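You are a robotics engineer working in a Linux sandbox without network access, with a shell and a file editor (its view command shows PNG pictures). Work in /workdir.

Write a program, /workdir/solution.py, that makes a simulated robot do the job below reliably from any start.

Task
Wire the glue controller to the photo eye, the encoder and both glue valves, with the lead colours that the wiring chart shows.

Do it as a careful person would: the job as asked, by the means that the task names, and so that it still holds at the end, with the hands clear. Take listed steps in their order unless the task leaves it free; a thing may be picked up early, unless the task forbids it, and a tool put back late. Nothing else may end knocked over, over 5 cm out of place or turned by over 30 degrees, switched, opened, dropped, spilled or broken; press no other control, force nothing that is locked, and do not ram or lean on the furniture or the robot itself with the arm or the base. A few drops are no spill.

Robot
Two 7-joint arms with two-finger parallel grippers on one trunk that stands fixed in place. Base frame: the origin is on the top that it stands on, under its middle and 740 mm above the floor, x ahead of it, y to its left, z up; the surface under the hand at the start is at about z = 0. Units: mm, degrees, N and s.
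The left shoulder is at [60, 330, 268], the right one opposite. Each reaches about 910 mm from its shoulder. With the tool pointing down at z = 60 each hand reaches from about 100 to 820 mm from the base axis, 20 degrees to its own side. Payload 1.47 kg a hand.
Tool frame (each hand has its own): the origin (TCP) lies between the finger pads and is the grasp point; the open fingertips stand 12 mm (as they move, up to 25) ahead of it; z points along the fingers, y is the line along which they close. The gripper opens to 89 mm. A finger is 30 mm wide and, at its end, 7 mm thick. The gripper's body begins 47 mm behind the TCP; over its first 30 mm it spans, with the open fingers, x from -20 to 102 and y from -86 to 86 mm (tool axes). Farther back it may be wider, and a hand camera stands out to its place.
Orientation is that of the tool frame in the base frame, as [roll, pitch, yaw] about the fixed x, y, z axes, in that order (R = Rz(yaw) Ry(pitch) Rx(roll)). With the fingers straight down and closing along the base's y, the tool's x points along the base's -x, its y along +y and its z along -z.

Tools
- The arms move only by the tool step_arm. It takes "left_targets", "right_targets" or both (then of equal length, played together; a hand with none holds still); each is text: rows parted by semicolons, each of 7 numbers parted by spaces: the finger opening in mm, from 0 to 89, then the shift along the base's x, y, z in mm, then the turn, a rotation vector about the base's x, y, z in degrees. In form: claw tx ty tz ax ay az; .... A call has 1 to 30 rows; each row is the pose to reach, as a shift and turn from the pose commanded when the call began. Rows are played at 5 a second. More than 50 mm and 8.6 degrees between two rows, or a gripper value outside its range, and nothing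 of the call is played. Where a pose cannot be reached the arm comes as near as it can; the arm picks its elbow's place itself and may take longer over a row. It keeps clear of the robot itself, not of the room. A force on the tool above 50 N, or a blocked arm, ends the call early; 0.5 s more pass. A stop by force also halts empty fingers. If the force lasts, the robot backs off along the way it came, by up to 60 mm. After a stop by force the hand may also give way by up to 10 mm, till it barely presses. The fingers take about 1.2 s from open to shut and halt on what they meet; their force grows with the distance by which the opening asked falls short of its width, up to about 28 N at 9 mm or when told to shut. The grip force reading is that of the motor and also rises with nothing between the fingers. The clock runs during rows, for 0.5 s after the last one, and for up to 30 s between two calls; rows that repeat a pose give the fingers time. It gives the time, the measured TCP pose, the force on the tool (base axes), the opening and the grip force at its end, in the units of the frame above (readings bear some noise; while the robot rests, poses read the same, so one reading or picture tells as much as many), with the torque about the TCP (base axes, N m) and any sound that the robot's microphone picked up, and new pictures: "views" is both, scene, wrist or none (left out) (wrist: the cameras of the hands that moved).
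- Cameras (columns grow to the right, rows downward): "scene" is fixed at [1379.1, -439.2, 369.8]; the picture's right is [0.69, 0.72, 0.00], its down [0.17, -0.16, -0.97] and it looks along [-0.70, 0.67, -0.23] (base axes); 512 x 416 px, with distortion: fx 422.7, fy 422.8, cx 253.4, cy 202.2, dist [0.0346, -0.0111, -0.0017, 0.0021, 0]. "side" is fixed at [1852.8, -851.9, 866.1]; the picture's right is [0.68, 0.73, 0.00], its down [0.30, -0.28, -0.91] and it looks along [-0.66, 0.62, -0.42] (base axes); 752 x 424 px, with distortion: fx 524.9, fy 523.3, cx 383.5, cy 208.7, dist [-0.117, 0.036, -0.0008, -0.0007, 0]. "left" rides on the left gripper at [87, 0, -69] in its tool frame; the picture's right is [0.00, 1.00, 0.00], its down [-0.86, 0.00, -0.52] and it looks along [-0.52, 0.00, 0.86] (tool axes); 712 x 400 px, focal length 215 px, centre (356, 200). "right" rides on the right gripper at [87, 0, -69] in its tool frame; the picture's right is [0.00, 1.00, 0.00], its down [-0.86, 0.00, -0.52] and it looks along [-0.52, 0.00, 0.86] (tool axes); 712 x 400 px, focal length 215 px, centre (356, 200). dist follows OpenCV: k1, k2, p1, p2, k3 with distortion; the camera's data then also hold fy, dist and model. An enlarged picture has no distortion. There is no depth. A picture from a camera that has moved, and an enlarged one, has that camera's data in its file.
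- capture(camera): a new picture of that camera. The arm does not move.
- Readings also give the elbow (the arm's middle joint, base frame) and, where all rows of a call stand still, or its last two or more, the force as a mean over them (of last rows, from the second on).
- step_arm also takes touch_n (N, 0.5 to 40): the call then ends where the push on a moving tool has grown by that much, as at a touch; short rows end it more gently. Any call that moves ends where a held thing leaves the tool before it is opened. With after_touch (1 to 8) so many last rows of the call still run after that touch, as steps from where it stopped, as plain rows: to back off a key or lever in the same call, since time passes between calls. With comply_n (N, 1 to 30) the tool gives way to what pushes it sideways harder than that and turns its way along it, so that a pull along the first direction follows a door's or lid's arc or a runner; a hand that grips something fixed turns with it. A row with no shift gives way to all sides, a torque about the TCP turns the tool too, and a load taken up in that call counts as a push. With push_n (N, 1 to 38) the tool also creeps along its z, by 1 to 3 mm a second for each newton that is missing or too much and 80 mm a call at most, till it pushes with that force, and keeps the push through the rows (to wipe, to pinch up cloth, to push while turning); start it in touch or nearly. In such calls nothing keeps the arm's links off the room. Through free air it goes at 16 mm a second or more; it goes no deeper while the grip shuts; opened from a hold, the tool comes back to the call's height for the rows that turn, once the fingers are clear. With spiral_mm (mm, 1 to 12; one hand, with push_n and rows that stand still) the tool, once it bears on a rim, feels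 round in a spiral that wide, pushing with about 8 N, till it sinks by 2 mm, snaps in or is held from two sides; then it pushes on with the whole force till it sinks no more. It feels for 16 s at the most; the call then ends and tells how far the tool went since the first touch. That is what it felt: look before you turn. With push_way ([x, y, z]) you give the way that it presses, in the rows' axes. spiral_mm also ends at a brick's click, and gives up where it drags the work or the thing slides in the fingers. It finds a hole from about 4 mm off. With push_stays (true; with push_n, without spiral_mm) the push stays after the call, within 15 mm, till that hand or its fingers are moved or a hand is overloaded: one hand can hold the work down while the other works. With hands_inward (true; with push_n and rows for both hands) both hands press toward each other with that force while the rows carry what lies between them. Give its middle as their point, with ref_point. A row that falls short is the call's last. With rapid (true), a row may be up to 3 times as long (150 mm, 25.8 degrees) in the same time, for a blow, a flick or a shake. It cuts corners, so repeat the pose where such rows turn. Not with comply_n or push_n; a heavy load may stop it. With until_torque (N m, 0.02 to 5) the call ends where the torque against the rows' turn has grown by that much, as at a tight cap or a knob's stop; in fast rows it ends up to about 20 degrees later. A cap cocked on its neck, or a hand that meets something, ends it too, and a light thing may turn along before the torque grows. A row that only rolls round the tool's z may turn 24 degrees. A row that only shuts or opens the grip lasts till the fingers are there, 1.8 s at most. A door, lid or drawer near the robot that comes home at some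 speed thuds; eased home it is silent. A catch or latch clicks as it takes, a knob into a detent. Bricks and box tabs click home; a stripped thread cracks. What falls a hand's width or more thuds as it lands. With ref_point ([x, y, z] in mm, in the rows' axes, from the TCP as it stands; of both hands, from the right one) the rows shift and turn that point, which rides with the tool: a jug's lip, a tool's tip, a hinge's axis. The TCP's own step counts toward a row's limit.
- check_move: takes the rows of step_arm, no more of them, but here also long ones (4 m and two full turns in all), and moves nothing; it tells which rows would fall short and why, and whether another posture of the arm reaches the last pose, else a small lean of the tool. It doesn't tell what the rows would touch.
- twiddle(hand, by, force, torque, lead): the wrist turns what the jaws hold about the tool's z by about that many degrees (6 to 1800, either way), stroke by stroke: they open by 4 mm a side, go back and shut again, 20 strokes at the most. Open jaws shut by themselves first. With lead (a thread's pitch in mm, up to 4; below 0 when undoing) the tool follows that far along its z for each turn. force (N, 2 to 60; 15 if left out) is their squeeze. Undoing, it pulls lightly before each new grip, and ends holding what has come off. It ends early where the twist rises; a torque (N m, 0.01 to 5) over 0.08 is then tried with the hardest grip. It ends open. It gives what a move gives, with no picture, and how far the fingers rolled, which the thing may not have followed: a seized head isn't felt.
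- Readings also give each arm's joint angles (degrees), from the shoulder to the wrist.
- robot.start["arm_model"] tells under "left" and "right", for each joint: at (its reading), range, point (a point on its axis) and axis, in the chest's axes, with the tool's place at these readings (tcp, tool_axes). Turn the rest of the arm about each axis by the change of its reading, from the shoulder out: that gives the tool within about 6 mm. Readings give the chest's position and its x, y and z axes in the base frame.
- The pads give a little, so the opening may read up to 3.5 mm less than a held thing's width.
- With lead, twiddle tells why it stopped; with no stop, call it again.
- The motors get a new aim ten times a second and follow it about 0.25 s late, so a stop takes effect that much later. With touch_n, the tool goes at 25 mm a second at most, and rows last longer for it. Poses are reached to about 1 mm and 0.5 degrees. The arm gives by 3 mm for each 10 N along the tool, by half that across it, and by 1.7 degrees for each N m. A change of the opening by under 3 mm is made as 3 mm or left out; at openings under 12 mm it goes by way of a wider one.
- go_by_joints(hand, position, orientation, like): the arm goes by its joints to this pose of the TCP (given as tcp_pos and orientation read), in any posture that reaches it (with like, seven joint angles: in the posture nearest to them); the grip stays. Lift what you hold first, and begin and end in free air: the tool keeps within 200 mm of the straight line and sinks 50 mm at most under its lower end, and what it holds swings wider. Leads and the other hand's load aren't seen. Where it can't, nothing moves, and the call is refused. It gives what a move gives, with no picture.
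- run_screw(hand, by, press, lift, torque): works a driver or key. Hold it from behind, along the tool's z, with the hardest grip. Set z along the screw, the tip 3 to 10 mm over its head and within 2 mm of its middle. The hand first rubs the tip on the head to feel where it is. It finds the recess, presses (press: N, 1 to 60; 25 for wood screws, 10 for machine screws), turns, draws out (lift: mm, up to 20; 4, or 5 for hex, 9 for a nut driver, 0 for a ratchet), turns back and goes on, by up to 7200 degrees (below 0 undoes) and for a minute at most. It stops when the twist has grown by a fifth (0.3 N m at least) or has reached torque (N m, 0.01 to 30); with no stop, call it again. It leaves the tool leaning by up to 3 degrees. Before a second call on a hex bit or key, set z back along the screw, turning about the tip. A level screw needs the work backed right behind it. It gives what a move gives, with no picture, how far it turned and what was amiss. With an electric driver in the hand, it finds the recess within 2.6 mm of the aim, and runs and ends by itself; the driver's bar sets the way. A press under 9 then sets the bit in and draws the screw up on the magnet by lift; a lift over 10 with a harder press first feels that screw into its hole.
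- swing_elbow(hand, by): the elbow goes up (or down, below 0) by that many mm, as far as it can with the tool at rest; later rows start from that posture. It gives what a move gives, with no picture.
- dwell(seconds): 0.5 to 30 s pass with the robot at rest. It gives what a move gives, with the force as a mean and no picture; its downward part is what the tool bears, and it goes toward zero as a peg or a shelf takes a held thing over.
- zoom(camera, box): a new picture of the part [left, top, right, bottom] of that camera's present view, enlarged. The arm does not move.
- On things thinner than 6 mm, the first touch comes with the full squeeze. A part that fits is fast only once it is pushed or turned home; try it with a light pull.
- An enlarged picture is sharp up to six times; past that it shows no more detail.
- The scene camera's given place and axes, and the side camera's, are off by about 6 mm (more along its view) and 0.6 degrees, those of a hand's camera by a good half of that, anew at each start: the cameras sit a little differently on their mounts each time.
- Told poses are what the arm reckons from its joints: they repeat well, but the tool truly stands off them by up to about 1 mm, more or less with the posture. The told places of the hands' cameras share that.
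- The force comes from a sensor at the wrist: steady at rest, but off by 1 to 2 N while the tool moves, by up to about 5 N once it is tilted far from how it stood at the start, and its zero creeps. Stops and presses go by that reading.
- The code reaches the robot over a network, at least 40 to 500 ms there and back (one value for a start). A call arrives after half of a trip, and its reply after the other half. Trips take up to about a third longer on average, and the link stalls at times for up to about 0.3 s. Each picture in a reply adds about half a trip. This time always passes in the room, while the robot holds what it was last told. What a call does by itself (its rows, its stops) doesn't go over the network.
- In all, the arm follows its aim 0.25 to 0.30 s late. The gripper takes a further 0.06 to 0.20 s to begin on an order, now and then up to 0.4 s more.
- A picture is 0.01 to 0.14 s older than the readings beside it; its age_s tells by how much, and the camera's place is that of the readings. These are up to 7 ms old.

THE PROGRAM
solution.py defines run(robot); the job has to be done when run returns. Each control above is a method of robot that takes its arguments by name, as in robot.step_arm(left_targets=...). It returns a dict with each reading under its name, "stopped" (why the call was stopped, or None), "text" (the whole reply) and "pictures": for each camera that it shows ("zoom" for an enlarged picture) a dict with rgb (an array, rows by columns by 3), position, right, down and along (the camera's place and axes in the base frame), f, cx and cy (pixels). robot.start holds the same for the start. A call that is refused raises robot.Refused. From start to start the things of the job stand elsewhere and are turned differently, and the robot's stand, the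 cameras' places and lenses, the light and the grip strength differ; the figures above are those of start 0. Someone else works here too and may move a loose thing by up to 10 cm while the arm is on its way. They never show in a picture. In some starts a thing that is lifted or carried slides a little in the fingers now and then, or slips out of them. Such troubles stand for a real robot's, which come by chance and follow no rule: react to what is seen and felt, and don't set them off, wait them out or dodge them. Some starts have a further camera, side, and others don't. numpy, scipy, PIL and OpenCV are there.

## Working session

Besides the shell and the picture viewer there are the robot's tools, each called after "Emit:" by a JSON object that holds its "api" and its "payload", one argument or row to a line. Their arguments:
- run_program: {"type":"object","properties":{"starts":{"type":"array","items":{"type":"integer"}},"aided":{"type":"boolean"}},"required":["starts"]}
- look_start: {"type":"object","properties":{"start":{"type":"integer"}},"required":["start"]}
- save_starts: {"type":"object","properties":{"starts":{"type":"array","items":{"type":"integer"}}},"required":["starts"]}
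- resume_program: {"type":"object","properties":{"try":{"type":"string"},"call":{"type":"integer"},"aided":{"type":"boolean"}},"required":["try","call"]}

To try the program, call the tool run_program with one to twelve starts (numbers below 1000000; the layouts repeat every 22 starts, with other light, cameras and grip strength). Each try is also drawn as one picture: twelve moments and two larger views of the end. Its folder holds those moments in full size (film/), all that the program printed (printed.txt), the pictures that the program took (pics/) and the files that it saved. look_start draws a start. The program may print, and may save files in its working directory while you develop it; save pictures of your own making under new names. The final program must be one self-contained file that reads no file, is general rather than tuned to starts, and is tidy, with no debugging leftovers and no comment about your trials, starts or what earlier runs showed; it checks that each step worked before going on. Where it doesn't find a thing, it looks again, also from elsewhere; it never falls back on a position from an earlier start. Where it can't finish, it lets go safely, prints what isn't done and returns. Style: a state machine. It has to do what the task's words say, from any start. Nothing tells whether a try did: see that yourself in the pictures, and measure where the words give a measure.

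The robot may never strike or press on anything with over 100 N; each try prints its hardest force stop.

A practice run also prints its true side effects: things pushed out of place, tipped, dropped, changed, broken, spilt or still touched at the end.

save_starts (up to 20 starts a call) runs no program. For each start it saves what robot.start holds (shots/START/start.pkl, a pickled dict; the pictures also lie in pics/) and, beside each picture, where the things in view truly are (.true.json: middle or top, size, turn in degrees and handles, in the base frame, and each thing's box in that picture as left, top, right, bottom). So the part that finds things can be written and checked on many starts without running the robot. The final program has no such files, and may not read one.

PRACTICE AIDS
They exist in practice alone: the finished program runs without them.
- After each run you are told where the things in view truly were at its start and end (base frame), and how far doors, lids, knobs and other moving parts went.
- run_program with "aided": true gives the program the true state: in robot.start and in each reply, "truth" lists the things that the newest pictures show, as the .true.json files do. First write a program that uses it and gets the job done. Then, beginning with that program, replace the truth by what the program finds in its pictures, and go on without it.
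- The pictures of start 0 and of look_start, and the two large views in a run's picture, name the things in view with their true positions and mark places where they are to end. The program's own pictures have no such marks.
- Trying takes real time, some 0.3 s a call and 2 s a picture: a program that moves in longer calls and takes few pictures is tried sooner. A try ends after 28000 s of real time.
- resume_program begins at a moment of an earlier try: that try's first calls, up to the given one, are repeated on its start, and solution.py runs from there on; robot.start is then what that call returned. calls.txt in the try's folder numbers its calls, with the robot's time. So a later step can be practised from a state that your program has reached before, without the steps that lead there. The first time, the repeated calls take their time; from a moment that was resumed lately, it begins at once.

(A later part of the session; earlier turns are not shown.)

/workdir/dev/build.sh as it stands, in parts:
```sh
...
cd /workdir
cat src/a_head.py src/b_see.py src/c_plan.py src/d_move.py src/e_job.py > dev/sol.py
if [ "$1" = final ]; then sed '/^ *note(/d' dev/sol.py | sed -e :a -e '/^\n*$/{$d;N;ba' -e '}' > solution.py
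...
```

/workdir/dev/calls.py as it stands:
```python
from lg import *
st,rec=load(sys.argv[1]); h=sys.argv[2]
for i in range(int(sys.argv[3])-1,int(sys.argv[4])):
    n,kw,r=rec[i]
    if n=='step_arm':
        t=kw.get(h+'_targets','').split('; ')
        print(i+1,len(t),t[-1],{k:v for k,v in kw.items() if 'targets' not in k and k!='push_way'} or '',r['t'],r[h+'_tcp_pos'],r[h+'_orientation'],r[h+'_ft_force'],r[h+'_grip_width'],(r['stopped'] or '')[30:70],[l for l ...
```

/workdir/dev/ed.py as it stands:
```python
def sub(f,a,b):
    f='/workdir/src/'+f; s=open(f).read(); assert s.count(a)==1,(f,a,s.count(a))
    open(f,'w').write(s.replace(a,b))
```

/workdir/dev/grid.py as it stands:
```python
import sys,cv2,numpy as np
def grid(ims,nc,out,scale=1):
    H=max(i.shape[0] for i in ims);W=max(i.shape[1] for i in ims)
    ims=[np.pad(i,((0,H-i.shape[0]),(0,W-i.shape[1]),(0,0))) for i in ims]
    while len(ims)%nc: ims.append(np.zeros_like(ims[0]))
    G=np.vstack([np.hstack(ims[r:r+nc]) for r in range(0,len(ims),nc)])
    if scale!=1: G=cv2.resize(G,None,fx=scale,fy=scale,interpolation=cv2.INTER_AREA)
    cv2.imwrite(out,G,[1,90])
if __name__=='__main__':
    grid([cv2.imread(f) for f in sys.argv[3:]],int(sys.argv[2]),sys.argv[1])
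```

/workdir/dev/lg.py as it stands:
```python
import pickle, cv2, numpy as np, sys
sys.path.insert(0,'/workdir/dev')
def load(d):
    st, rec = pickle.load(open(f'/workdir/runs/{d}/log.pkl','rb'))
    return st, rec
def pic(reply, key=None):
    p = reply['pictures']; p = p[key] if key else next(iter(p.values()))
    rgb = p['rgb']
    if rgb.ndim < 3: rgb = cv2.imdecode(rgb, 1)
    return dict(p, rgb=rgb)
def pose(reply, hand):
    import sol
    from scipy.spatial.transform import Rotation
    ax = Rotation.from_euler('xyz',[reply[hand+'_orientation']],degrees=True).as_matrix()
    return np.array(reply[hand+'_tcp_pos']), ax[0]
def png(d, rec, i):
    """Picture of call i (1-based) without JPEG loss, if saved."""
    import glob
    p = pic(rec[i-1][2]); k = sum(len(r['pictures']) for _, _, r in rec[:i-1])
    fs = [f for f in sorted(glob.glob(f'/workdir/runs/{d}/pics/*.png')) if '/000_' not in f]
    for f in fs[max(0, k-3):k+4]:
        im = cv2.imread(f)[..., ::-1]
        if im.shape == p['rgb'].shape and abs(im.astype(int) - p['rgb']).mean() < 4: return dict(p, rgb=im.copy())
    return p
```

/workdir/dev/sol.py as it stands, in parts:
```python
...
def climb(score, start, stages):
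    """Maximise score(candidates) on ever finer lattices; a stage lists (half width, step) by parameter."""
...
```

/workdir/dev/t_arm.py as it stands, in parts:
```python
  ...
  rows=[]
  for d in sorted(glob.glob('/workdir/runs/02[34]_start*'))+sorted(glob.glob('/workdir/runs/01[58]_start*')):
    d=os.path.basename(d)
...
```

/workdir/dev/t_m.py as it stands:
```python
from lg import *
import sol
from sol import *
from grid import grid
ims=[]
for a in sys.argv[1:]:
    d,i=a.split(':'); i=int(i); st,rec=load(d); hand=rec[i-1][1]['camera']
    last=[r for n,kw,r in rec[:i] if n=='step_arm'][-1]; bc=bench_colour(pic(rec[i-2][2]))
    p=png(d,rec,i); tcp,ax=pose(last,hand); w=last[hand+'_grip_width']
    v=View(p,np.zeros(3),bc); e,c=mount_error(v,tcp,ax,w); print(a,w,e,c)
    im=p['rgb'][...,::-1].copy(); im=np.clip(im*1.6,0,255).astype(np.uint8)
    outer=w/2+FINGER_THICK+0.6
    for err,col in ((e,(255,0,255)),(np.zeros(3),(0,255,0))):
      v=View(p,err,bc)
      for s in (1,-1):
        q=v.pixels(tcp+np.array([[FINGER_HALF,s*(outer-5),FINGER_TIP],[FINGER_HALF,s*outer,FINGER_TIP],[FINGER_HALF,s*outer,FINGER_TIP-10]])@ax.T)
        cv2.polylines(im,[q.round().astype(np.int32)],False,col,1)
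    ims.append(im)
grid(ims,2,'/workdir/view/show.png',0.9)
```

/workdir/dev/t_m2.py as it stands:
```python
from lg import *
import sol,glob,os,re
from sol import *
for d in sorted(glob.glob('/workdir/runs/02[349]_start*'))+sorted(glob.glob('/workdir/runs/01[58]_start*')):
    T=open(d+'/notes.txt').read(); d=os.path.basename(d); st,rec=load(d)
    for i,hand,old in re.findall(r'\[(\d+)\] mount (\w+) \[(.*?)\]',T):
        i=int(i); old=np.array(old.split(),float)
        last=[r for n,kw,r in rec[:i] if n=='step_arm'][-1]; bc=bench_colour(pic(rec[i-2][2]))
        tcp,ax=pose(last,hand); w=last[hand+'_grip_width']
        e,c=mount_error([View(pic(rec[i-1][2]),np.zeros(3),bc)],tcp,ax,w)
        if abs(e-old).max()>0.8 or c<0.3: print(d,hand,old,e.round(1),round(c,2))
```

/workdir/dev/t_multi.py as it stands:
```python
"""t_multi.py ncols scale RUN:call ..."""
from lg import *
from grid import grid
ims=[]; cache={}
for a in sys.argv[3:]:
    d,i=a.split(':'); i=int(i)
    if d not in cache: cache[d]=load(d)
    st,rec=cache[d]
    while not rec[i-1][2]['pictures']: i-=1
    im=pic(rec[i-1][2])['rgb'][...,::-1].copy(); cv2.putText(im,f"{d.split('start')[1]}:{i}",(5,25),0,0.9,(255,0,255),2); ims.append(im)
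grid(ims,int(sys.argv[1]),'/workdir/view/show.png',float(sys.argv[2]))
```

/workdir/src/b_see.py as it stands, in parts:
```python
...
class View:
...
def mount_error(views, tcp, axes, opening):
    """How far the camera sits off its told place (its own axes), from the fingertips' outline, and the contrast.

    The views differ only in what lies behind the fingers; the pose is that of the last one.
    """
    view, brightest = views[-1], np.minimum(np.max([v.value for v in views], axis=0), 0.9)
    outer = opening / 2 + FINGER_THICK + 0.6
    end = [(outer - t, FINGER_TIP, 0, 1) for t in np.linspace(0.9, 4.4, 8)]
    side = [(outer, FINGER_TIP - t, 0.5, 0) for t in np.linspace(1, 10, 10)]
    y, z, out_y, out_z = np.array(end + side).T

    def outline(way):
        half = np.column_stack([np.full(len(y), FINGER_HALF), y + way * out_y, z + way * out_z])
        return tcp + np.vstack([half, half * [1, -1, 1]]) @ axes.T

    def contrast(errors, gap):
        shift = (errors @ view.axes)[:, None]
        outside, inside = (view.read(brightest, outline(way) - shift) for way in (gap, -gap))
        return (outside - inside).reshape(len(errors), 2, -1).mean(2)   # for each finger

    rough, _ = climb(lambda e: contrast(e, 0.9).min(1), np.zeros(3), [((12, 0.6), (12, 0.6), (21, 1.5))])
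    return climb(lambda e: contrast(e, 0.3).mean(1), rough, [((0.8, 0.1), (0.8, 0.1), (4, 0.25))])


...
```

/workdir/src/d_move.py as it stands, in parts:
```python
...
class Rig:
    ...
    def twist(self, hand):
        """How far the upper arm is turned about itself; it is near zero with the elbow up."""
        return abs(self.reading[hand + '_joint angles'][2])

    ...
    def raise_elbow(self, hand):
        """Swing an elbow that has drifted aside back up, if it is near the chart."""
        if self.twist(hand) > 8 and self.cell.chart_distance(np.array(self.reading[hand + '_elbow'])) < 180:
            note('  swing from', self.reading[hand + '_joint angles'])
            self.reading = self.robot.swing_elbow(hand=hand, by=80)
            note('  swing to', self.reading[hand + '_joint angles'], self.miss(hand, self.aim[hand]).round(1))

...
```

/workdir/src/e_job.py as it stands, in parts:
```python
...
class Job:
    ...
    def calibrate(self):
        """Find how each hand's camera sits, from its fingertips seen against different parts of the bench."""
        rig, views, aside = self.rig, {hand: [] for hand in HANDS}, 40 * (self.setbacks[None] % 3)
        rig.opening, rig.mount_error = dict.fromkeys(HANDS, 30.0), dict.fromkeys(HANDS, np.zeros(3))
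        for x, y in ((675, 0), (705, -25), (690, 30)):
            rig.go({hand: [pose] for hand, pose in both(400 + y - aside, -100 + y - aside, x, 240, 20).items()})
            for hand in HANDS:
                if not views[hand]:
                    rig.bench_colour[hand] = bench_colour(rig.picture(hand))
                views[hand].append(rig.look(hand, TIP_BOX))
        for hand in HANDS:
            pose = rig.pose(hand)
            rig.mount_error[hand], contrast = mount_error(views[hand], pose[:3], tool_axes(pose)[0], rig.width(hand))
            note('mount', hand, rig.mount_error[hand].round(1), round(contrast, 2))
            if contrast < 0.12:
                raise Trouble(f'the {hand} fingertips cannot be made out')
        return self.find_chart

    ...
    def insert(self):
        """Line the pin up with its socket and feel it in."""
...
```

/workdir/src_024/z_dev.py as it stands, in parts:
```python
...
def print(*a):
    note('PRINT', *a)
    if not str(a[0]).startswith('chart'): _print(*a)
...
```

```bash
cd /workdir; for s in 48 56 57 60 62 63 64 65 66 67 68; do echo "== $s"; grep -E "Setback|swing|home from|tow|STOPPED|press|loose [468]|spiral|unplug" runs/029_start$s/notes.txt | cut -c1-150; done; cd dev; python3 - <<'EOF'
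from lg import *
import glob,os
for d in sorted(glob.glob('/workdir/runs/029_start*')):
    d=os.path.basename(d); st,rec=load(d)
    print(d,[(i+1,l) for i,(n,kw,r) in enumerate(rec) for l in r['text'].split('\n') if 'leant' in l or 'out of reach' in l or ('heard' in l and 'snap' not in l)], [l for l in rec[-1][2]['text'].split('\n') if 'hardest' in l])
EOF
```

```text
== 48
[64]   press True [31.2 -0.1  2. ] 7.6 [-28.4  -0.1   3.3  -0.5   7.    0.6]
[113]   swing from [2.0, 60.9, -11.9, 50.6, 15.6, 68.6, 99.3]
[114]   swing to [2.0, 60.8, -11.9, 50.7, 15.6, 68.5, 99.3] 0.5
[134]   swing from [-1.2, 64.4, -9.8, 45.6, 18.2, 63.4, 107.4]
[135]   swing to [-1.3, 64.3, -9.9, 45.8, 18.2, 63.3, 107.4] 0.6
[176]   press True [35.4 -1.2  0.5] 7.6 [-21.3   1.1   2.6   0.7   7.4  -0.8]
[188]   swing from [11.9, 61.7, 9.3, 58.3, -15.3, 36.0, -60.6]
[189]   swing to [11.9, 61.7, 9.3, 58.3, -15.3, 36.1, -60.6] 2.2
[207]   swing from [11.5, 63.7, 17.3, 46.5, -21.5, 69.3, -65.5]
[208]   swing to [11.5, 63.7, 17.3, 46.5, -21.5, 69.3, -65.5] 2.0
== 56
[23]   swing from [36.0, 64.9, -15.8, 44.0, 19.4, 71.6, 105.2]
[24]   swing to [36.0, 65.0, -15.8, 43.8, 19.4, 71.7, 105.2] 0.9
[46]   swing from [17.8, 60.5, 15.8, 52.0, -20.7, 68.1, -53.4]
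[47]   swing to [17.8, 60.5, 15.8, 52.1, -20.7, 68.1, -53.3] 0.7
[91] PRINT Setback: a move was stopped: stopped in row 3 (left hand): the force on the tool changed by as much as was asked; the commanded pose now li
[122]   swing from [4.5, 50.1, -10.0, 69.6, 13.3, 60.1, 102.5]
[123]   swing to [4.5, 50.1, -10.0, 69.6, 13.3, 60.1, 102.5] 1.6
[165]   swing from [17.8, 65.1, 15.3, 45.9, -24.2, 61.4, -63.1]
[166]   swing to [17.9, 65.2, 15.3, 45.6, -24.3, 61.4, -63.1] 0.7
[189]   swing from [5.4, 62.3, 21.2, 59.3, -19.3, 36.7, -76.8]
[190]   swing to [11.2, 60.7, 10.7, 59.8, -5.6, 35.5, -83.2] 2.3
[196]   swing from [12.3, 48.0, 11.7, 73.6, -1.5, 56.5, -69.1]
[197]   swing to [12.3, 48.0, 11.8, 73.6, -1.5, 56.5, -69.1] 0.6
[209]   swing from [23.3, 59.4, 8.8, 52.2, -11.3, 71.4, -49.0]
[210]   swing to [23.3, 59.4, 8.8, 52.2, -11.3, 71.4, -49.0] 0.5
== 57
[22]   swing from [39.8, 64.4, -13.8, 45.1, 14.8, 67.8, 151.3]
[23]   swing to [39.8, 64.4, -13.7, 45.1, 14.8, 67.9, 151.3] 0.5
[145]   swing from [13.5, 63.7, 19.3, 50.2, -32.7, 57.7, -50.5]
[146]   swing to [20.9, 62.3, 3.0, 50.8, -16.0, 54.9, -56.4] 2.3
[167]   press True [31.7  0.9  0. ] 7.6 [-26.8  -1.8   0.   -1.6   6.8   0.6]
[186]   swing from [4.4, 61.7, 21.0, 53.2, -11.8, 59.1, -131.1]
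[187]   swing to [4.4, 61.7, 21.0, 53.3, -11.8, 59.1, -131.1] 0.6
[197]   swing from [15.2, 62.1, 12.8, 48.3, -16.3, 70.7, -92.3]
[198]   swing to [15.2, 62.1, 12.8, 48.3, -16.3, 70.7, -92.3] 0.6
== 60
[20]   swing from [9.7, 54.2, 19.1, 62.0, -17.5, 83.0, -78.2]
[21]   swing to [18.9, 52.6, 2.6, 62.5, -4.9, 81.4, -84.3] 1.0
[103] STOPPED stopped in row 4 (left hand): it sank and bears again, or is held from two sides; the commanded pose is now the measured one
[104]   spiral 12.5 [ 1.4  0.4 -0.2] 14.0 [-0.5  1.2  0.8  0.3  1.4 -1.2]
[116]   swing from [14.9, 48.5, -25.7, 76.0, 26.1, 62.1, 62.2]
[117]   swing to [9.4, 46.8, -17.3, 76.5, 18.9, 60.4, 65.8] 0.6
[136]   swing from [8.5, 59.7, -14.1, 53.0, 17.4, 67.8, 100.6]
[137]   swing to [8.5, 59.7, -14.1, 53.0, 17.3, 67.8, 100.6] 0.3
[159]   swing from [6.8, 65.8, -13.3, 43.8, 14.8, 62.7, 102.4]
[160]   swing to [6.8, 65.8, -13.3, 43.9, 14.8, 62.7, 102.4] 0.9
[181]   swing from [13.1, 61.1, 13.7, 52.3, -18.3, 60.4, -81.6]
[182]   swing to [13.2, 61.4, 13.7, 51.6, -18.3, 60.8, -81.7] 1.3
[205]   swing from [10.0, 61.6, 11.9, 56.6, -6.4, 41.4, -81.4]
[206]   swing to [10.0, 61.6, 11.9, 56.6, -6.4, 41.4, -81.4] 0.6
[214]   swing from [4.5, 65.3, 24.6, 45.5, -10.4, 70.1, -132.5]
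[215]   swing to [4.5, 65.4, 24.7, 45.4, -10.4, 70.2, -132.5] 1.0
[225]   swing from [15.8, 59.0, 11.3, 55.4, -18.2, 60.7, -65.6]
[226]   swing to [15.8, 59.0, 11.3, 55.3, -18.2, 60.6, -65.6] 0.7
== 62
[20]   swing from [17.1, 50.7, 19.7, 69.9, -20.6, 64.9, -47.3]
[21]   swing to [24.8, 49.2, 7.4, 70.3, -10.2, 63.3, -52.4] 1.3
[70]   swing from [27.8, 50.4, -22.7, 72.0, 24.1, 59.5, 121.1]
[71]   swing to [22.8, 48.8, -14.8, 72.7, 17.0, 58.0, 124.5] 1.3
[91] STOPPED stopped in row 4 (left hand): it sank and bears again, or is held from two sides; the commanded pose is now the measured one
[92]   spiral 14.6 [ 0.8  0.  -0.6] 14.0 [-0.5 -0.   1.2  0.2  1.6  0.2]
[104]   swing from [16.7, 48.3, -9.2, 73.4, 12.2, 56.7, 117.1]
[105]   swing to [16.7, 48.3, -9.2, 73.4, 12.2, 56.7, 117.1] 0.9
[126]   swing from [6.3, 48.9, -9.1, 72.1, 11.9, 57.6, 120.1]
[127]   swing to [6.3, 48.9, -9.1, 72.1, 11.9, 57.6, 120.1] 0.3
[148]   swing from [4.0, 63.2, -11.9, 49.5, 16.0, 56.3, 120.7]
[149]   swing to [4.0, 63.2, -11.9, 49.5, 16.0, 56.2, 120.7] 1.0
[172]   swing from [10.5, 64.6, 20.5, 46.8, -26.0, 64.7, -74.2]
[173]   swing to [10.9, 64.4, 19.5, 47.0, -25.0, 64.4, -74.5] 0.5
[195]   swing from [7.5, 61.3, 14.8, 57.8, -12.7, 41.3, -73.9]
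[196]   swing to [7.5, 61.3, 14.9, 57.7, -12.6, 41.3, -73.9] 1.7
[203]   swing from [-3.0, 53.4, 25.1, 69.4, -11.4, 53.5, -102.7]
[204]   swing to [2.5, 51.6, 16.1, 69.9, -2.3, 52.8, -107.2] 1.1
== 63
[39]   swing from [30.4, 60.7, -10.1, 50.9, 13.0, 67.9, 109.8]
[40]   swing to [30.4, 60.6, -10.0, 50.9, 13.0, 67.9, 109.8] 1.4
[46]   swing from [34.6, 51.1, -10.3, 68.0, 13.1, 60.4, 111.7]
[47]   swing to [34.6, 51.1, -10.4, 68.0, 13.1, 60.4, 111.7] 1.6
[57]   swing from [25.2, 59.7, 18.0, 53.7, -23.0, 68.8, -43.1]
[58]   swing to [34.5, 58.2, -1.2, 54.4, -5.3, 66.6, -50.0] 1.0
[77] tow left [597. 273.   2.] -98 75 [677. 419.  38.  70.  -9. -23.]
[84]   swing from [-5.4, 58.0, -22.9, 56.6, 37.9, 87.3, 40.8]
[85]   swing to [-5.4, 58.0, -22.9, 56.5, 37.9, 87.3, 40.8] 0.6
[134]   swing from [7.7, 56.7, -13.2, 58.1, 15.8, 68.2, 62.9]
[135]   swing to [7.7, 56.7, -13.2, 58.1, 15.8, 68.2, 62.9] 1.6
[178]   swing from [17.0, 65.6, 11.0, 42.3, -15.3, 69.7, -81.9]
[179]   swing to [17.0, 65.6, 11.0, 42.3, -15.3, 69.7, -81.9] 0.6
[198]   swing from [10.2, 60.6, 10.1, 58.6, -0.2, 39.3, -66.6]
[199]   swing to [10.2, 60.6, 10.1, 58.6, -0.2, 39.4, -66.6] 0.7
[207]   swing from [-4.9, 55.1, 15.2, 62.6, 5.2, 62.4, -88.1]
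[208]   swing to [-4.9, 55.1, 15.2, 62.6, 5.2, 62.4, -88.1] 0.8
[218]   swing from [7.7, 60.3, 9.2, 51.1, -12.3, 71.0, -64.1]
[219]   swing to [7.6, 60.0, 9.2, 51.4, -12.3, 70.8, -64.1] 0.4
== 64
[22]   swing from [20.9, 53.4, 25.0, 66.1, -25.7, 69.9, -77.8]
[23]   swing to [25.7, 51.9, 16.6, 66.5, -18.6, 68.2, -81.1] 0.7
[25] PRINT Setback: the fingers came down on something
[42] STOPPED stopped in row 7 (right hand): the held thing left the tool; the commanded pose is now the measured one
[50]   press True [34.9  0.8  0. ] 7.6 [-19.5  -0.8   2.9  -0.8   8.    0.2]
[61]   swing from [27.8, 62.4, 17.9, 48.6, -21.0, 71.1, -86.5]
[62]   swing to [27.8, 62.4, 17.9, 48.6, -21.0, 71.1, -86.5] 1.2
[103]   swing from [20.2, 56.0, -10.4, 59.3, 13.6, 64.6, 99.7]
[104]   swing to [20.2, 56.0, -10.4, 59.3, 13.6, 64.6, 99.7] 0.7
[185]   swing from [11.4, 62.3, 9.7, 59.5, 22.6, 32.1, 104.7]
[186]   swing to [11.4, 62.4, 9.8, 59.6, 22.7, 31.9, 104.5] 0.5
== 65
[26]   swing from [6.4, 58.5, 23.1, 69.7, 29.5, 44.4, -92.7]
[27]   swing to [18.6, 56.5, 2.9, 67.9, 49.6, 51.1, -100.7] 1.3
[37]   swing from [49.9, 61.4, -38.8, 58.7, 39.7, 69.3, 106.0]
[38]   swing to [40.7, 56.6, -19.4, 60.0, 21.6, 64.4, 112.7] 1.8
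[57]   swing from [30.6, 65.6, -14.4, 43.6, 18.5, 65.6, 113.1]
[58]   swing to [30.6, 65.6, -14.4, 43.6, 18.5, 65.6, 113.0] 1.2
[66]   swing from [31.2, 60.1, -12.4, 52.6, 18.6, 66.0, 107.8]
[67]   swing to [31.2, 60.0, -12.4, 52.6, 18.6, 66.0, 107.8] 0.6
[77]   swing from [31.1, 56.8, -14.6, 58.5, 17.3, 65.2, 103.7]
[78]   swing to [31.1, 56.8, -14.6, 58.5, 17.3, 65.2, 103.7] 1.1
[122] PRINT Setback: a move was stopped: stopped in row 8 (left hand): the force on the tool changed by as much as was asked; the commanded pose now l
== 66
[21]   swing from [32.9, 45.3, -8.9, 77.9, 12.1, 56.4, 104.7]
[22]   swing to [32.9, 45.4, -8.9, 78.0, 12.1, 56.4, 104.7] 1.0
[149]   swing from [6.7, 57.8, 24.3, 61.0, -27.1, 57.5, -88.4]
[150]   swing to [10.7, 56.5, 16.9, 61.3, -19.8, 56.1, -91.4] 0.8
[187]   swing from [7.3, 59.4, 9.8, 52.4, -13.1, 70.2, -65.1]
[188]   swing to [7.3, 59.4, 9.8, 52.4, -13.1, 70.2, -65.0] 1.6
== 67
[20]   swing from [34.9, 58.9, -14.5, 54.5, 18.0, 67.7, 96.2]
[21]   swing to [34.9, 58.9, -14.5, 54.5, 18.0, 67.7, 96.2] 1.7
[40]   swing from [29.0, 62.9, -8.4, 48.2, 12.0, 61.3, 89.2]
[41]   swing to [29.0, 62.9, -8.4, 48.3, 12.0, 61.2, 89.2] 0.8
[72] STOPPED stopped in row 4 (left hand): it sank and bears again, or is held from two sides; the commanded pose is now the measured one
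[73]   spiral 11.4 [ 0.8  1.  -0.4] 13.6 [-0.5 -0.3  0.  -0.6  1.5  0.3]
[110] STOPPED stopped in row 1 (right hand): the held thing left the tool; the commanded pose is now the measured one
[110] PRINT Setback: the fingers do not hold the lead as they should (0.0 mm)
[117] tow left [630. 159.   2.] 82 75 [ 739.  218.   34. -139.    0.    0.]
[126]   swing from [-3.9, 56.6, 24.5, 59.8, -22.0, 67.6, -119.6]
[127]   swing to [1.1, 55.2, 15.0, 59.7, -13.5, 66.5, -123.6] 1.2
[172]   press True [33.2 -1.3  1. ] 7.6 [-22.3   0.6   2.3   1.4   6.1  -0.6]
[202]   swing from [12.4, 60.0, 12.5, 53.0, -20.4, 64.5, -48.1]
[203]   swing to [12.4, 59.9, 12.5, 53.1, -20.4, 64.5, -48.1] 1.5
[213] STOPPED stopped in row 4 (left hand): it sank and bears again, or is held from two sides; the commanded pose is now the measured one
[214]   spiral 14.1 [ 1.7 -0.4 -0.8] 14.0 [-0.8  0.3  1.3  0.2  2.3 -0.1]
== 68
[26]   swing from [4.1, 62.4, 25.1, 51.0, -5.6, 73.2, -101.2]
[27]   swing to [9.7, 60.6, 12.6, 51.2, 5.9, 73.1, -105.7] 0.2
[118]   swing from [9.0, 60.2, -17.6, 52.6, 22.1, 68.3, 52.9]
[119]   swing to [9.0, 60.2, -17.6, 52.6, 22.1, 68.3, 52.9] 1.9
[142]   swing from [4.1, 62.2, -11.7, 50.9, 27.1, 60.2, 38.8]
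[143]   swing to [4.1, 62.3, -11.7, 50.9, 27.1, 60.1, 38.8] 1.2
[162]   press True [36.2 -2.4 -0.6] 7.6 [-21.2   0.    1.3   1.3   6.3  -1.1]
[200]   swing from [4.3, 62.4, 9.6, 46.3, -1.2, 74.3, -110.5]
[201]   swing to [4.3, 62.4, 9.6, 46.4, -1.2, 74.3, -110.5] 0.3
029_start48 [(114, 'left hand out of reach, approached as far as the arm can: row 1'), (135, 'left hand out of reach, approached as far as the arm can: row 1'), (189, 'left hand out of reach, approached as far as the arm can: row 1'), (208, 'left hand out of reach, approached as far as the arm can: row 1')] []
029_start56 [(24, 'right hand out of reach, approached as far as the arm can: row 1'), (47, 'left hand out of reach, approached as far as the arm can: row 1'), (123, 'left hand out of reach, approached as far as the arm can: row 1'), (166, 'left hand out of reach, approached as far as the arm can: row 1'), (190, 'left hand out of reach, approached as far as the arm can: row 1'), (197, 'left hand out of reach, approached as far as the arm can: row 1'), (210, 'left hand out of reach, approached as far as the arm can: row 1')] []
029_start57 [(23, 'right hand out of reach, approached as far as the arm can: row 1'), (146, 'left hand out of reach, approached as far as the arm can: row 1'), (187, 'left hand out of reach, approached as far as the arm can: row 1'), (198, 'left hand out of reach, approached as far as the arm can: row 1')] []
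029_start59 [] []
029_start60 [(21, 'left hand out of reach, approached as far as the arm can: row 1'), (117, 'left hand out of reach, approached as far as the arm can: row 1'), (137, 'left hand out of reach, approached as far as the arm can: row 1'), (160, 'left hand out of reach, approached as far as the arm can: row 1'), (182, 'left hand out of reach, approached as far as the arm can: row 1'), (206, 'left hand out of reach, approached as far as the arm can: row 1'), (215, 'left hand out of reach, approached as far as the arm can: row 1'), (226, 'left hand out of reach, approached as far as the arm can: row 1')] []
029_start62 [(21, 'left hand out of reach, approached as far as the arm can: row 1'), (71, 'left hand out of reach, approached as far as the arm can: row 1'), (105, 'left hand out of reach, approached as far as the arm can: row 1'), (127, 'left hand out of reach, approached as far as the arm can: row 1'), (149, 'left hand out of reach, approached as far as the arm can: row 1'), (173, 'left hand out of reach, approached as far as the arm can: row 1'), (196, 'left hand out of reach, approached as far as the arm can: row 1'), (204, 'left hand out of reach, approached as far as the arm can: row 1')] []
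029_start63 [(40, 'right hand out of reach, approached as far as the arm can: row 1'), (47, 'right hand out of reach, approached as far as the arm can: row 1'), (58, 'left hand out of reach, approached as far as the arm can: row 1'), (85, 'left hand out of reach, approached as far as the arm can: row 1'), (135, 'left hand out of reach, approached as far as the arm can: row 1'), (179, 'left hand out of reach, approached as far as the arm can: row 1'), (199, 'left hand out of reach, approached as far as the arm can: row 1'), (208, 'left hand out of reach, approached as far as the arm can: row 1'), (219, 'left hand out of reach, approached as far as the arm can: row 1')] []
029_start64 [(23, 'left hand out of reach, approached as far as the arm can: row 1'), (62, 'left hand out of reach, approached as far as the arm can: row 1'), (104, 'left hand out of reach, approached as far as the arm can: row 1'), (186, 'right hand out of reach, approached as far as the arm can: row 1')] []
029_start65 [(27, 'right hand out of reach, approached as far as the arm can: row 1'), (38, 'right hand out of reach, approached as far as the arm can: row 1'), (58, 'right hand out of reach, approached as far as the arm can: row 1'), (67, 'right hand out of reach, approached as far as the arm can: row 1'), (78, 'right hand out of reach, approached as far as the arm can: row 1')] []
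029_start66 [(22, 'right hand out of reach, approached as far as the arm can: row 1'), (150, 'left hand out of reach, approached as far as the arm can: row 1'), (188, 'left hand out of reach, approached as far as the arm can: row 1')] []
029_start67 [(21, 'right hand out of reach, approached as far as the arm can: row 1'), (41, 'right hand out of reach, approached as far as the arm can: row 1'), (127, 'left hand out of reach, approached as far as the arm can: row 1'), (203, 'left hand out of reach, approached as far as the arm can: row 1')] []
029_start68 [(27, 'left hand out of reach, approached as far as the arm can: row 1'), (119, 'left hand out of reach, approached as far as the arm can: row 1'), (143, 'left hand out of reach, approached as far as the arm can: row 1'), (201, 'left hand out of reach, approached as far as the arm can: row 1')] []
```

```bash
cd /workdir/dev; sed -i 's/e,c=mount_error(v,tcp,ax,w)/e,c=mount_error([v],tcp,ax,w)/; s/grid(ims,2,.*/grid(ims,1,"\/workdir\/view\/show.png",1.6)/' t_m.py; python3 t_m.py 029_start59:6; python3 - <<'EOF'
from lg import *
st,rec=load('029_start59')
for i in (5,6,7,8): 
    p=pic(rec[i-1][2]); print(i,{k:v for k,v in p.items() if k!='rgb'},p['rgb'].shape)
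print(rec[3][2]['text'][:600])
EOF
```

```text
029_start59:6 29.6 [  1.3   -0.1  -20.75] 0.1818339079618454
5 {'position': array([732.9, 399.9, 333.2]), 'right': array([ 5.e-04, -1.e+00,  2.e-03]), 'down': array([-0.9808, -0.    ,  0.1953]), 'along': array([-0.1953, -0.0021, -0.9808]), 'f': 215.4, 'cx': 356.0, 'cy': 200.0, 'age_s': 0.08} (400, 712, 3)
6 {'position': array([732.9, 399.9, 333.2]), 'right': array([ 5.e-04, -1.e+00,  2.e-03]), 'down': array([-0.9808, -0.    ,  0.1953]), 'along': array([-0.1953, -0.0021, -0.9808]), 'f': 957.5, 'cx': 356.0, 'cy': 44.4, 'age_s': 0.097} (400, 712, 3)
7 {'position': array([732.7, -99.8, 335.5]), 'right': array([-0.0033, -1.    ,  0.0049]), 'down': array([-0.981 ,  0.0042,  0.194 ]), 'along': array([-0.194 , -0.0041, -0.981 ]), 'f': 215.4, 'cx': 356.0, 'cy': 200.0, 'age_s': 0.103} (400, 712, 3)
8 {'position': array([732.7, -99.9, 335.5]), 'right': array([-0.0034, -1.    ,  0.0049]), 'down': array([-0.981 ,  0.0043,  0.194 ]), 'along': array([-0.194 , -0.0041, -0.981 ]), 'f': 957.5, 'cx': 356.0, 'cy': 44.4, 'age_s': 0.085} (400, 712, 3)
t: 11.6
left_tcp_pos: [674.8, 399.8, 239.6]
left_orientation: [179.9, -19.9, 0.1]
left_ft_force: [-0.5, 0.2, 0.0]
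left_moment: [-0.05, -0.07, -0.03]
left_grip_width: 29.6
left_gripper_force: 0.1
left_joint angles: [-8.1, 14.7, 1.1, 103.2, 3.3, 42.4, -9.1]
left_elbow: [183.9, 346.8, 538.1]
right_tcp_pos: [675.4, -99.6, 240.6]
right_orientation: [179.8, -20.0, -0.1]
right_ft_force: [0.4, 0.0, -0.3]
right_moment: [0.01, 0.05, -0.02]
right_grip_width: 29.6
right_gripper_force: 0.1
right_joint angles: [23.0, 23.0, -0.5, 90.9, -10.2, 48.2, 28.4]
right_elbow: [210.2, -267.1, 517.0]
left joints allow 
```

View /workdir/view/show.png

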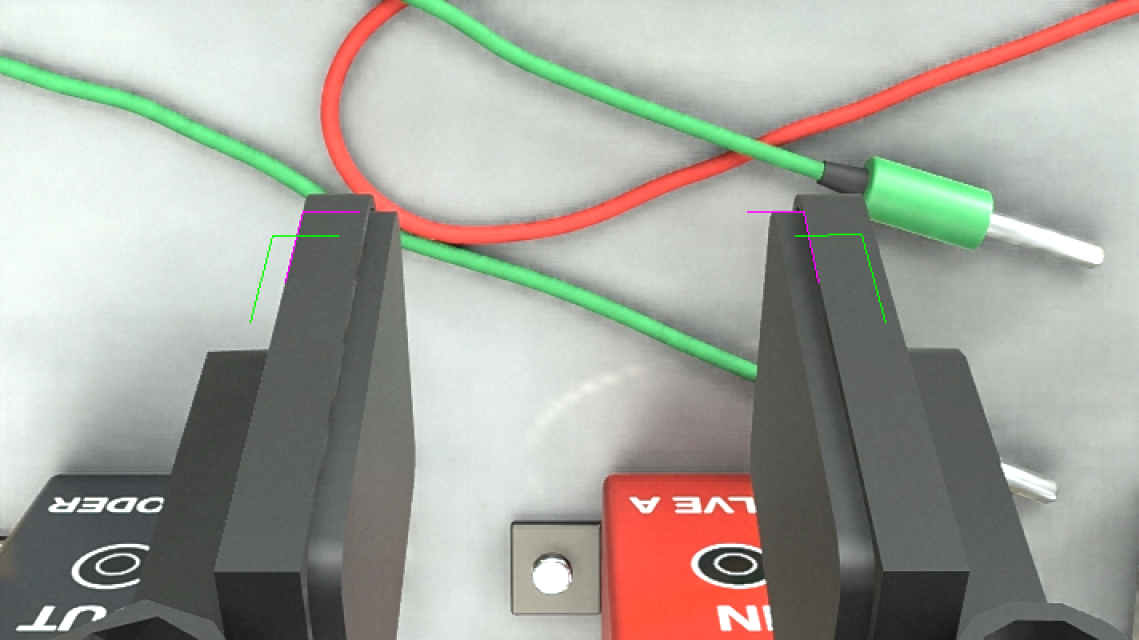

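```bash
cd /workdir; cat > /tmp/p5.py <<'EOF'
import sys; sys.path.insert(0,'dev')
from ed import sub
sub('b_see.py', "for t in np.linspace(0.9, 4.4, 8)]", "for t in np.linspace(0.9, 4.4, 9)]")
sub('b_see.py', "for t in np.linspace(1, 10, 10)]", "for t in np.linspace(1, 10, 9)]")
sub('b_see.py', '''        return (outside - inside).reshape(len(errors), 2, -1).mean(2)   # for each finger

    rough, _ = climb(lambda e: contrast(e, 0.9).min(1), np.zeros(3), [((12, 0.6), (12, 0.6), (21, 1.5))])
    return climb(lambda e: contrast(e, 0.3).mean(1), rough, [((0.8, 0.1), (0.8, 0.1), (4, 0.25))])
''', '''        return (outside - inside).reshape(len(errors), 4, -1).mean(2)   # for the end and the side of each finger

    rough, weakest = climb(lambda e: contrast(e, 0.9).min(1), np.zeros(3), [((12, 0.6), (12, 0.6), (21, 1.5))])
    error, _ = climb(lambda e: contrast(e, 0.3).mean(1), rough, [((1.2, 0.1), (1.2, 0.1), (5, 0.25))])
    return error, weakest
''')
sub('d_move.py', "self.twist(hand) > 8 and", "self.twist(hand) > 15 and")
sub('e_job.py', "if contrast < 0.12:", "if contrast < 0.15:")
EOF
python3 /tmp/p5.py; sh dev/build.sh; cd dev; python3 t_m2.py; sed -i "s#sorted(glob.glob('/workdir/runs/02\[34\]_start\*'))+sorted(glob.glob('/workdir/runs/01\[58\]_start\*'))#sorted(glob.glob('/workdir/runs/'+sys.argv[1]+'_start*'))#; s/\[:45\]/[:8]/" t_arm.py; python3 t_arm.py 029
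```

```text
023_start29 right [-2.6 -2.4  3. ] [-2.6 -2.4  3. ] 0.29
024_start29 right [-2.6 -2.4  3. ] [-2.6 -2.4  3. ] 0.29
024_start51 right [-0.6 -1.6  6. ] [-0.6 -1.6  6. ] 0.23
024_start58 left [-3.4  3.7  0.5] [-3.4  3.7  0.5] 0.16
029_start59 left [ 3.3 -7.5  7. ] [ 4.7 -8.6  1. ] 0.07
029_start62 left [-3.3  3.6 -3.5] [-3.3  3.6 -3.5] 0.27
55.7 102.9 11.3 029_start56 left 170 [19.0, 73.0, 14.0, 38.0] 
59.0 118.3 10.2 029_start67 left 227 [10.0, 72.0, 5.0, 40.0] 
59.6 126.9 10.8 029_start62 left 154 [3.0, 71.0, -11.0, 42.0] 
60.9 116.2 11.4 029_start63 left 205 [12.0, 72.0, 10.0, 45.0] 
63.0 112.7 12.9 029_start60 left 211 [12.0, 72.0, 11.0, 44.0] 
63.4 103.9 18.0 029_start64 right 170 [24.0, 74.0, -4.0, 37.0] 
70.9 104.7 23.0 029_start57 left 184 [17.0, 76.0, -1.0, 37.0] 
75.1 124.4 26.0 029_start68 left 198 [19.0, 69.0, -1.0, 46.0] 
```

```bash
cd /workdir; for a in 56:84:96 65:112:128 64:17:52 67:100:128; do IFS=: read s f t <<< "$a"; echo "== $s"; awk -v f=$f -v t=$t '{n=substr($1,2)+0; if(n>=f&&n<=t) print}' runs/029_start$s/notes.txt | grep -v swing | cut -c1-170; done
```

```text
== 56
[84] pick left green [656.5 315.    7. ] -100 ENCODER 0.0 (7, 8, False, 14.0) 4.2
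[88]   down False 0.5 [-0.1  0.2  2.5]
[89]   closed [0.2 0.  3.8] 13.7 [1.5 0.  1.9] 
[91] PRINT Setback: a move was stopped: stopped in row 3 (left hand): the force on the tool changed by as much as was asked; the commanded pose now lies on the row's line
== 65
[113] loose 2 g(679,306,-110|1.5) r(774,183,-99|1.8) r(719,193,-98|1.8) b(802,-48,66|1.6) b(752,-21,67|1.5)
[115] pick left green [679.2 304.6   7. ] -112 ENCODER 0.0 (4, 0, False, 14.0) 0.4
[119]   down False -0.1 [-0.2 -0.2  1. ]
[120]   closed [0.3 0.  0.3] 14.0 [0.5 0.1 0.4] 
[122] PRINT Setback: a move was stopped: stopped in row 8 (left hand): the force on the tool changed by as much as was asked; the commanded pose now lies on the row's lin
== 64
[19] bench (array([ 477.2, -448. ]), array([880., 744.]))
[19] loose 2 y(658,-58,53|1.8) y(612,-25,53|1.6) g(677,130,-88|1.8) g(733,130,-88|1.8) r(815,364,-74|1.8) r(762,350,-74|1.8) b(836,-36,71|1.8) b(784,-17,71|1.8)
[21] pick left yellow [608. -26.   7.] 55 TRIGGER 0.0 (4, 4, False, 14.0) 0.8
[25] PRINT Setback: the fingers came down on something
[29] loose 2 y(658,-57,53|1.8) y(612,-25,53|1.5) g(676,130,-88|1.8) g(733,131,-89|1.8) r(815,364,-74|1.8) r(761,350,-76|1.7) b(836,-35,71|1.8) b(784,-16,69|1.8)
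[31] pick right yellow [606.5 -26.3   7. ] 55 PHOTO EYE 0.0 (4, 8, False, 14.0) 1.2
[35]   down False 2.0 [-6.1 -3.7 11. ]
[36]   closed [-6.4 -3.6 11.4] 13.2 [ 0.6 -0.3  4.4] 
[39]   in hand [-1.  1.]
[39]   socket [ 0.3 -0.7] 0.64
[41]   felt 19.2 [ 3.2 -1.3 -0.9]
[42] STOPPED stopped in row 7 (right hand): the held thing left the tool; the commanded pose is now the measured one
[42]   pushed False -6.7 [ 0.2 -0.1  0.6] 0.0 [-0.7  1.1  5.9 -0.3  1.5  0.4]
[46] inspect PHOTO EYE 11.200000000000081 0.52
[49]   on boot 6.0 [ 0.2 -1.  -0.2]
[50]   press True [34.9  0.8  0. ] 7.6 [-19.5  -0.8   2.9  -0.8   8.    0.2]
== 67
[103] loose 2 r(596,73,-99|1.8) r(640,73,-77|1.8) b(758,145,105|1.8) b(812,158,105|1.8)
[105] pick right red [596.3  73.1   7. ] -100 GLUE 1 nan (-33, -24, False, 6.4) 10.2
[109]   down False -0.1 [-0.6 -0.3  1.2]
[110] STOPPED stopped in row 1 (right hand): the held thing left the tool; the commanded pose is now the measured one
[110]   closed [-0.3  0.   1.9] 0.0 [ 0.2 -0.1  0.9] 
[110] PRINT Setback: the fingers do not hold the lead as they should (0.0 mm)
[115] loose 2 r(595,73,-101|1.8) r(640,73,-77|1.7) b(758,144,104|1.8) b(811,158,104|1.8)
[117] tow left [630. 159.   2.] 82 75 [ 739.  218.   34. -139.    0.    0.]
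[123]   down False 0.3 [-0.4  0.1  2.3]
[124]   closed [-0.8  0.   1.8] 3.6 [0.6 0.3 0.6] 
```

```bash
cd /workdir/dev; python3 calls.py 029_start65 left 120 128 | cut -c1-230; echo; python3 calls.py 029_start56 left 89 97 | cut -c1-230; python3 - <<'EOF'
from lg import *
for d,i in (('029_start65',122),('029_start56',91)):
    st,rec=load(d); print(rec[i-1][1]); print(rec[i-1][2]['left_moment'])
    print([(k+1,n) for k,(n,kw,r) in enumerate(rec) if i-12<k<i+16 and n in('zoom','capture')])
EOF
for a in 56:92:112 65:123:145; do IFS=: read s f t <<< "$a"; echo "== $s"; awk -v f=$f -v t=$t '{n=substr($1,2)+0; if(n>=f&&n<=t) print}' ../runs/029_start$s/notes.txt | grep -v swing | cut -c1-170; done
```

```text
120 1 0.00 0.00 0.00 0.00 0.00 0.00 0.00  206.7 [683.9, 315.1, 26.2] [180.0, 4.0, 68.1] [0.3, 0.0, 0.3] 14.0  
121 4 0.00 2.09 5.17 79.81 0.00 0.00 0.00 {'touch_n': 12} 210.5 [686.5, 320.6, 105.6] [180.0, 4.0, 68.1] [-0.2, -0.2, -0.8] 14.0  
122 12 0.00 -48.06 173.85 -41.43 0.00 0.00 -68.00 {'touch_n': 12} 216.8 [650.9, 437.1, 101.7] [179.0, 3.9, 17.4] [0.0, -4.1, -0.9] 14.0 the force on the tool changed by as much 
123 9 0.00 33.65 -119.22 -30.11 0.69 0.77 50.53 {'touch_n': 12} 223.7 [683.6, 319.8, 72.7] [-179.9, 4.1, 68.0] [0.0, 0.0, 0.1] 14.0  
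124 1 0.00 0.95 -1.92 -1.11 0.06 -0.13 0.01 {'touch_n': 12} 224.5 [684.6, 318.3, 71.5] [-179.9, 4.0, 68.0] [0.1, 0.1, 0.1] 14.0  
125 1 0.00 -0.78 -1.94 -29.93 0.00 0.00 0.00 {'touch_n': 12} 226.3 [683.8, 316.5, 40.7] [-179.9, 4.1, 68.0] [0.0, 0.1, 0.0] 14.0  
126 4 0.00 -0.39 -0.97 -14.96 0.00 0.00 0.00 {'touch_n': 5} 227.7 [683.4, 315.4, 26.0] [-179.9, 4.0, 68.1] [0.1, 0.3, 0.3] 14.0  
127 1 26.00 0.00 0.00 0.00 0.00 0.00 0.00  228.9 [684.1, 315.9, 26.1] [-179.9, 4.0, 68.0] [0.1, 0.1, -0.1] 25.6  
128 2 26.00 2.09 5.17 79.81 0.00 0.00 0.00  230.1 [686.1, 321.1, 107.1] [180.0, 4.0, 68.1] [0.2, 0.2, 0.0] 25.6  

89 1 0.00 0.00 0.00 0.00 0.00 0.00 0.00  149.2 [657.2, 327.8, 30.1] [171.9, 6.7, 78.9] [0.2, 0.0, 3.8] 13.7  
90 4 0.00 -9.19 11.52 79.10 0.00 -0.00 -0.00 {'touch_n': 12} 153.0 [646.6, 338.8, 106.2] [172.1, 6.7, 78.8] [-0.5, -1.6, -1.1] 13.7  
91 14 0.00 -8.62 155.59 -38.51 6.66 5.58 -79.86 {'touch_n': 12} 155.0 [642.1, 351.3, 100.8] [173.9, 5.4, 64.7] [-1.1, -4.3, -2.2] 13.7 the force on the tool changed by as much 
92 5 0.00 8.21 -16.99 -25.99 -2.07 -1.38 14.53 {'touch_n': 12} 157.6 [651.4, 337.5, 76.5] [171.9, 6.9, 79.3] [0.4, 0.6, 0.3] 13.7  
93 1 0.00 -1.09 -3.19 -1.69 -0.02 0.05 -0.28 {'touch_n': 12} 158.4 [649.6, 334.7, 74.6] [171.9, 6.8, 78.9] [0.1, 0.4, 0.1] 13.7  
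94 1 0.00 3.45 -4.32 -29.49 0.00 -0.00 -0.00 {'touch_n': 12} 160.2 [653.3, 330.2, 45.1] [171.9, 6.9, 78.9] [0.4, 0.4, -0.1] 13.7  
95 3 0.00 1.72 -2.16 -14.74 -0.00 0.00 0.00 {'touch_n': 5} 161.3 [655.5, 327.8, 31.0] [171.9, 6.8, 78.9] [0.4, 0.1, 0.0] 13.7  
96 1 26.00 0.00 0.00 0.00 0.00 0.00 0.00  162.5 [654.6, 327.8, 30.8] [171.9, 6.8, 78.9] [0.3, 0.1, 0.0] 25.6  
97 2 26.00 -9.19 11.52 78.63 0.00 0.00 0.00  163.7 [645.8, 339.2, 108.8] [171.8, 6.8, 78.9] [0.2, -0.2, -0.1] 25.6  
{'left_targets': '0.00 -4.81 17.39 -0.14 0.18 -0.17 -6.80; 0.00 -9.61 34.77 -0.29 0.32 -0.29 -13.60; 0.00 -14.42 52.16 -0.43 0.43 -0.38 -20.40; 0.00 -19.22 69.54 -0.57 0.51 -0.43 -27.20; 0.00 -24.03 86.93 -0.71 0.54 -0.44 -34.00; 0.00 -28.84 104.31 -0.86 0.53 -0.41 -40.80; 0.00 -33.64 121.70 -1.00 0.47 -0.35 -47.60; 0.00 -38.45 139.08 -1.14 0.37 -0.26 -54.40; 0.00 -43.26 156.47 -1.28 0.21 -0.15 -61.20; 0.00 -48.06 173.85 -1.43 0.00 0.00 -68.00; 0.00 -48.06 173.85 -21.43 0.00 0.00 -68.00; 0.00 -48.06 173.85 -41.43 0.00 0.00 -68.00', 'touch_n': 12}
[-0.11, 0.01, 0.12]
[(112, 'capture'), (113, 'capture'), (115, 'zoom'), (130, 'capture'), (131, 'capture'), (133, 'zoom')]
{'left_targets': '0.00 -0.72 12.97 0.12 1.39 0.22 -6.57; 0.00 -1.44 25.93 0.25 2.64 0.50 -13.16; 0.00 -2.16 38.90 0.37 3.76 0.86 -19.77; 0.00 -2.87 51.86 0.50 4.73 1.26 -26.41; 0.00 -3.59 64.83 0.62 5.55 1.72 -33.06; 0.00 -4.31 77.80 0.74 6.21 2.22 -39.72; 0.00 -5.03 90.76 0.87 6.72 2.74 -46.40; 0.00 -5.75 103.73 0.99 7.06 3.30 -53.09; 0.00 -6.47 116.69 1.11 7.23 3.87 -59.78; 0.00 -7.19 129.66 1.24 7.22 4.45 -66.47; 0.00 -7.91 142.62 1.36 7.03 5.02 -73.17; 0.00 -8.62 155.59 1.49 6.66 5.58 -79.86; 0.00 -8.62 155.59 -18.51 6.66 5.58 -79.86; 0.00 -8.62 155.59 -38.51 6.66 5.58 -79.86', 'touch_n': 12}
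[-0.03, 0.04, -0.03]
[(81, 'capture'), (82, 'capture'), (84, 'zoom'), (99, 'capture'), (100, 'capture'), (102, 'zoom')]
== 56
[100] loose 2 g(657,309,-105|1.7) r(739,324,-68|1.8) r(791,344,-68|1.8) b(829,36,81|1.8) b(774,57,83|1.8)
[102] pick left green [657.2 309.9   7. ] -105 ENCODER 0.0 (10, -4, False, 14.0) 3.0
[106]   down False -0.2 [-0.5  0.1  2.8]
[107]   closed [-1.7 -0.2  4.3] 14.0 [-0.1 -0.2  1.8] 
[110]   in hand [-2.4  0.2]
[110]   socket [1.6 0.5] 0.84
[112]   felt 22.2 [ 1.  -0.3 -0.3]
== 65
[131] loose 2 g(667,290,-136|1.8) r(719,193,-98|1.9) r(774,183,-98|1.8) b(806,-47,65|1.6) b(754,-22,64|1.4)
[133] pick left green [665.2 294.2   7. ] -141 ENCODER 0.0 (4, -8, False, 14.0) 1.2
[137]   down False -0.1 [-0.1  0.1  1. ]
[138]   closed [0.2 0.2 0. ] 13.7 [0.5 0.4 0.2] 
[141]   in hand [-0.5 -0.8]
[141]   socket [-0.2  0.9] 0.87
[143]   felt 20.0 [ 3.5 -0.5 -1.8]
[144]   pushed True -2.9 [27.5 -0.3  0.5] 14.0 [-1.5 -0.5  0.4 -0.3  4.2  0.9]
```

```bash
cd /workdir/dev; python3 t_multi.py 2 0.9 029_start65:112 029_start65:130 029_start56:81 029_start56:99 029_start64:21 029_start64:31
```

```text
(no output)
```

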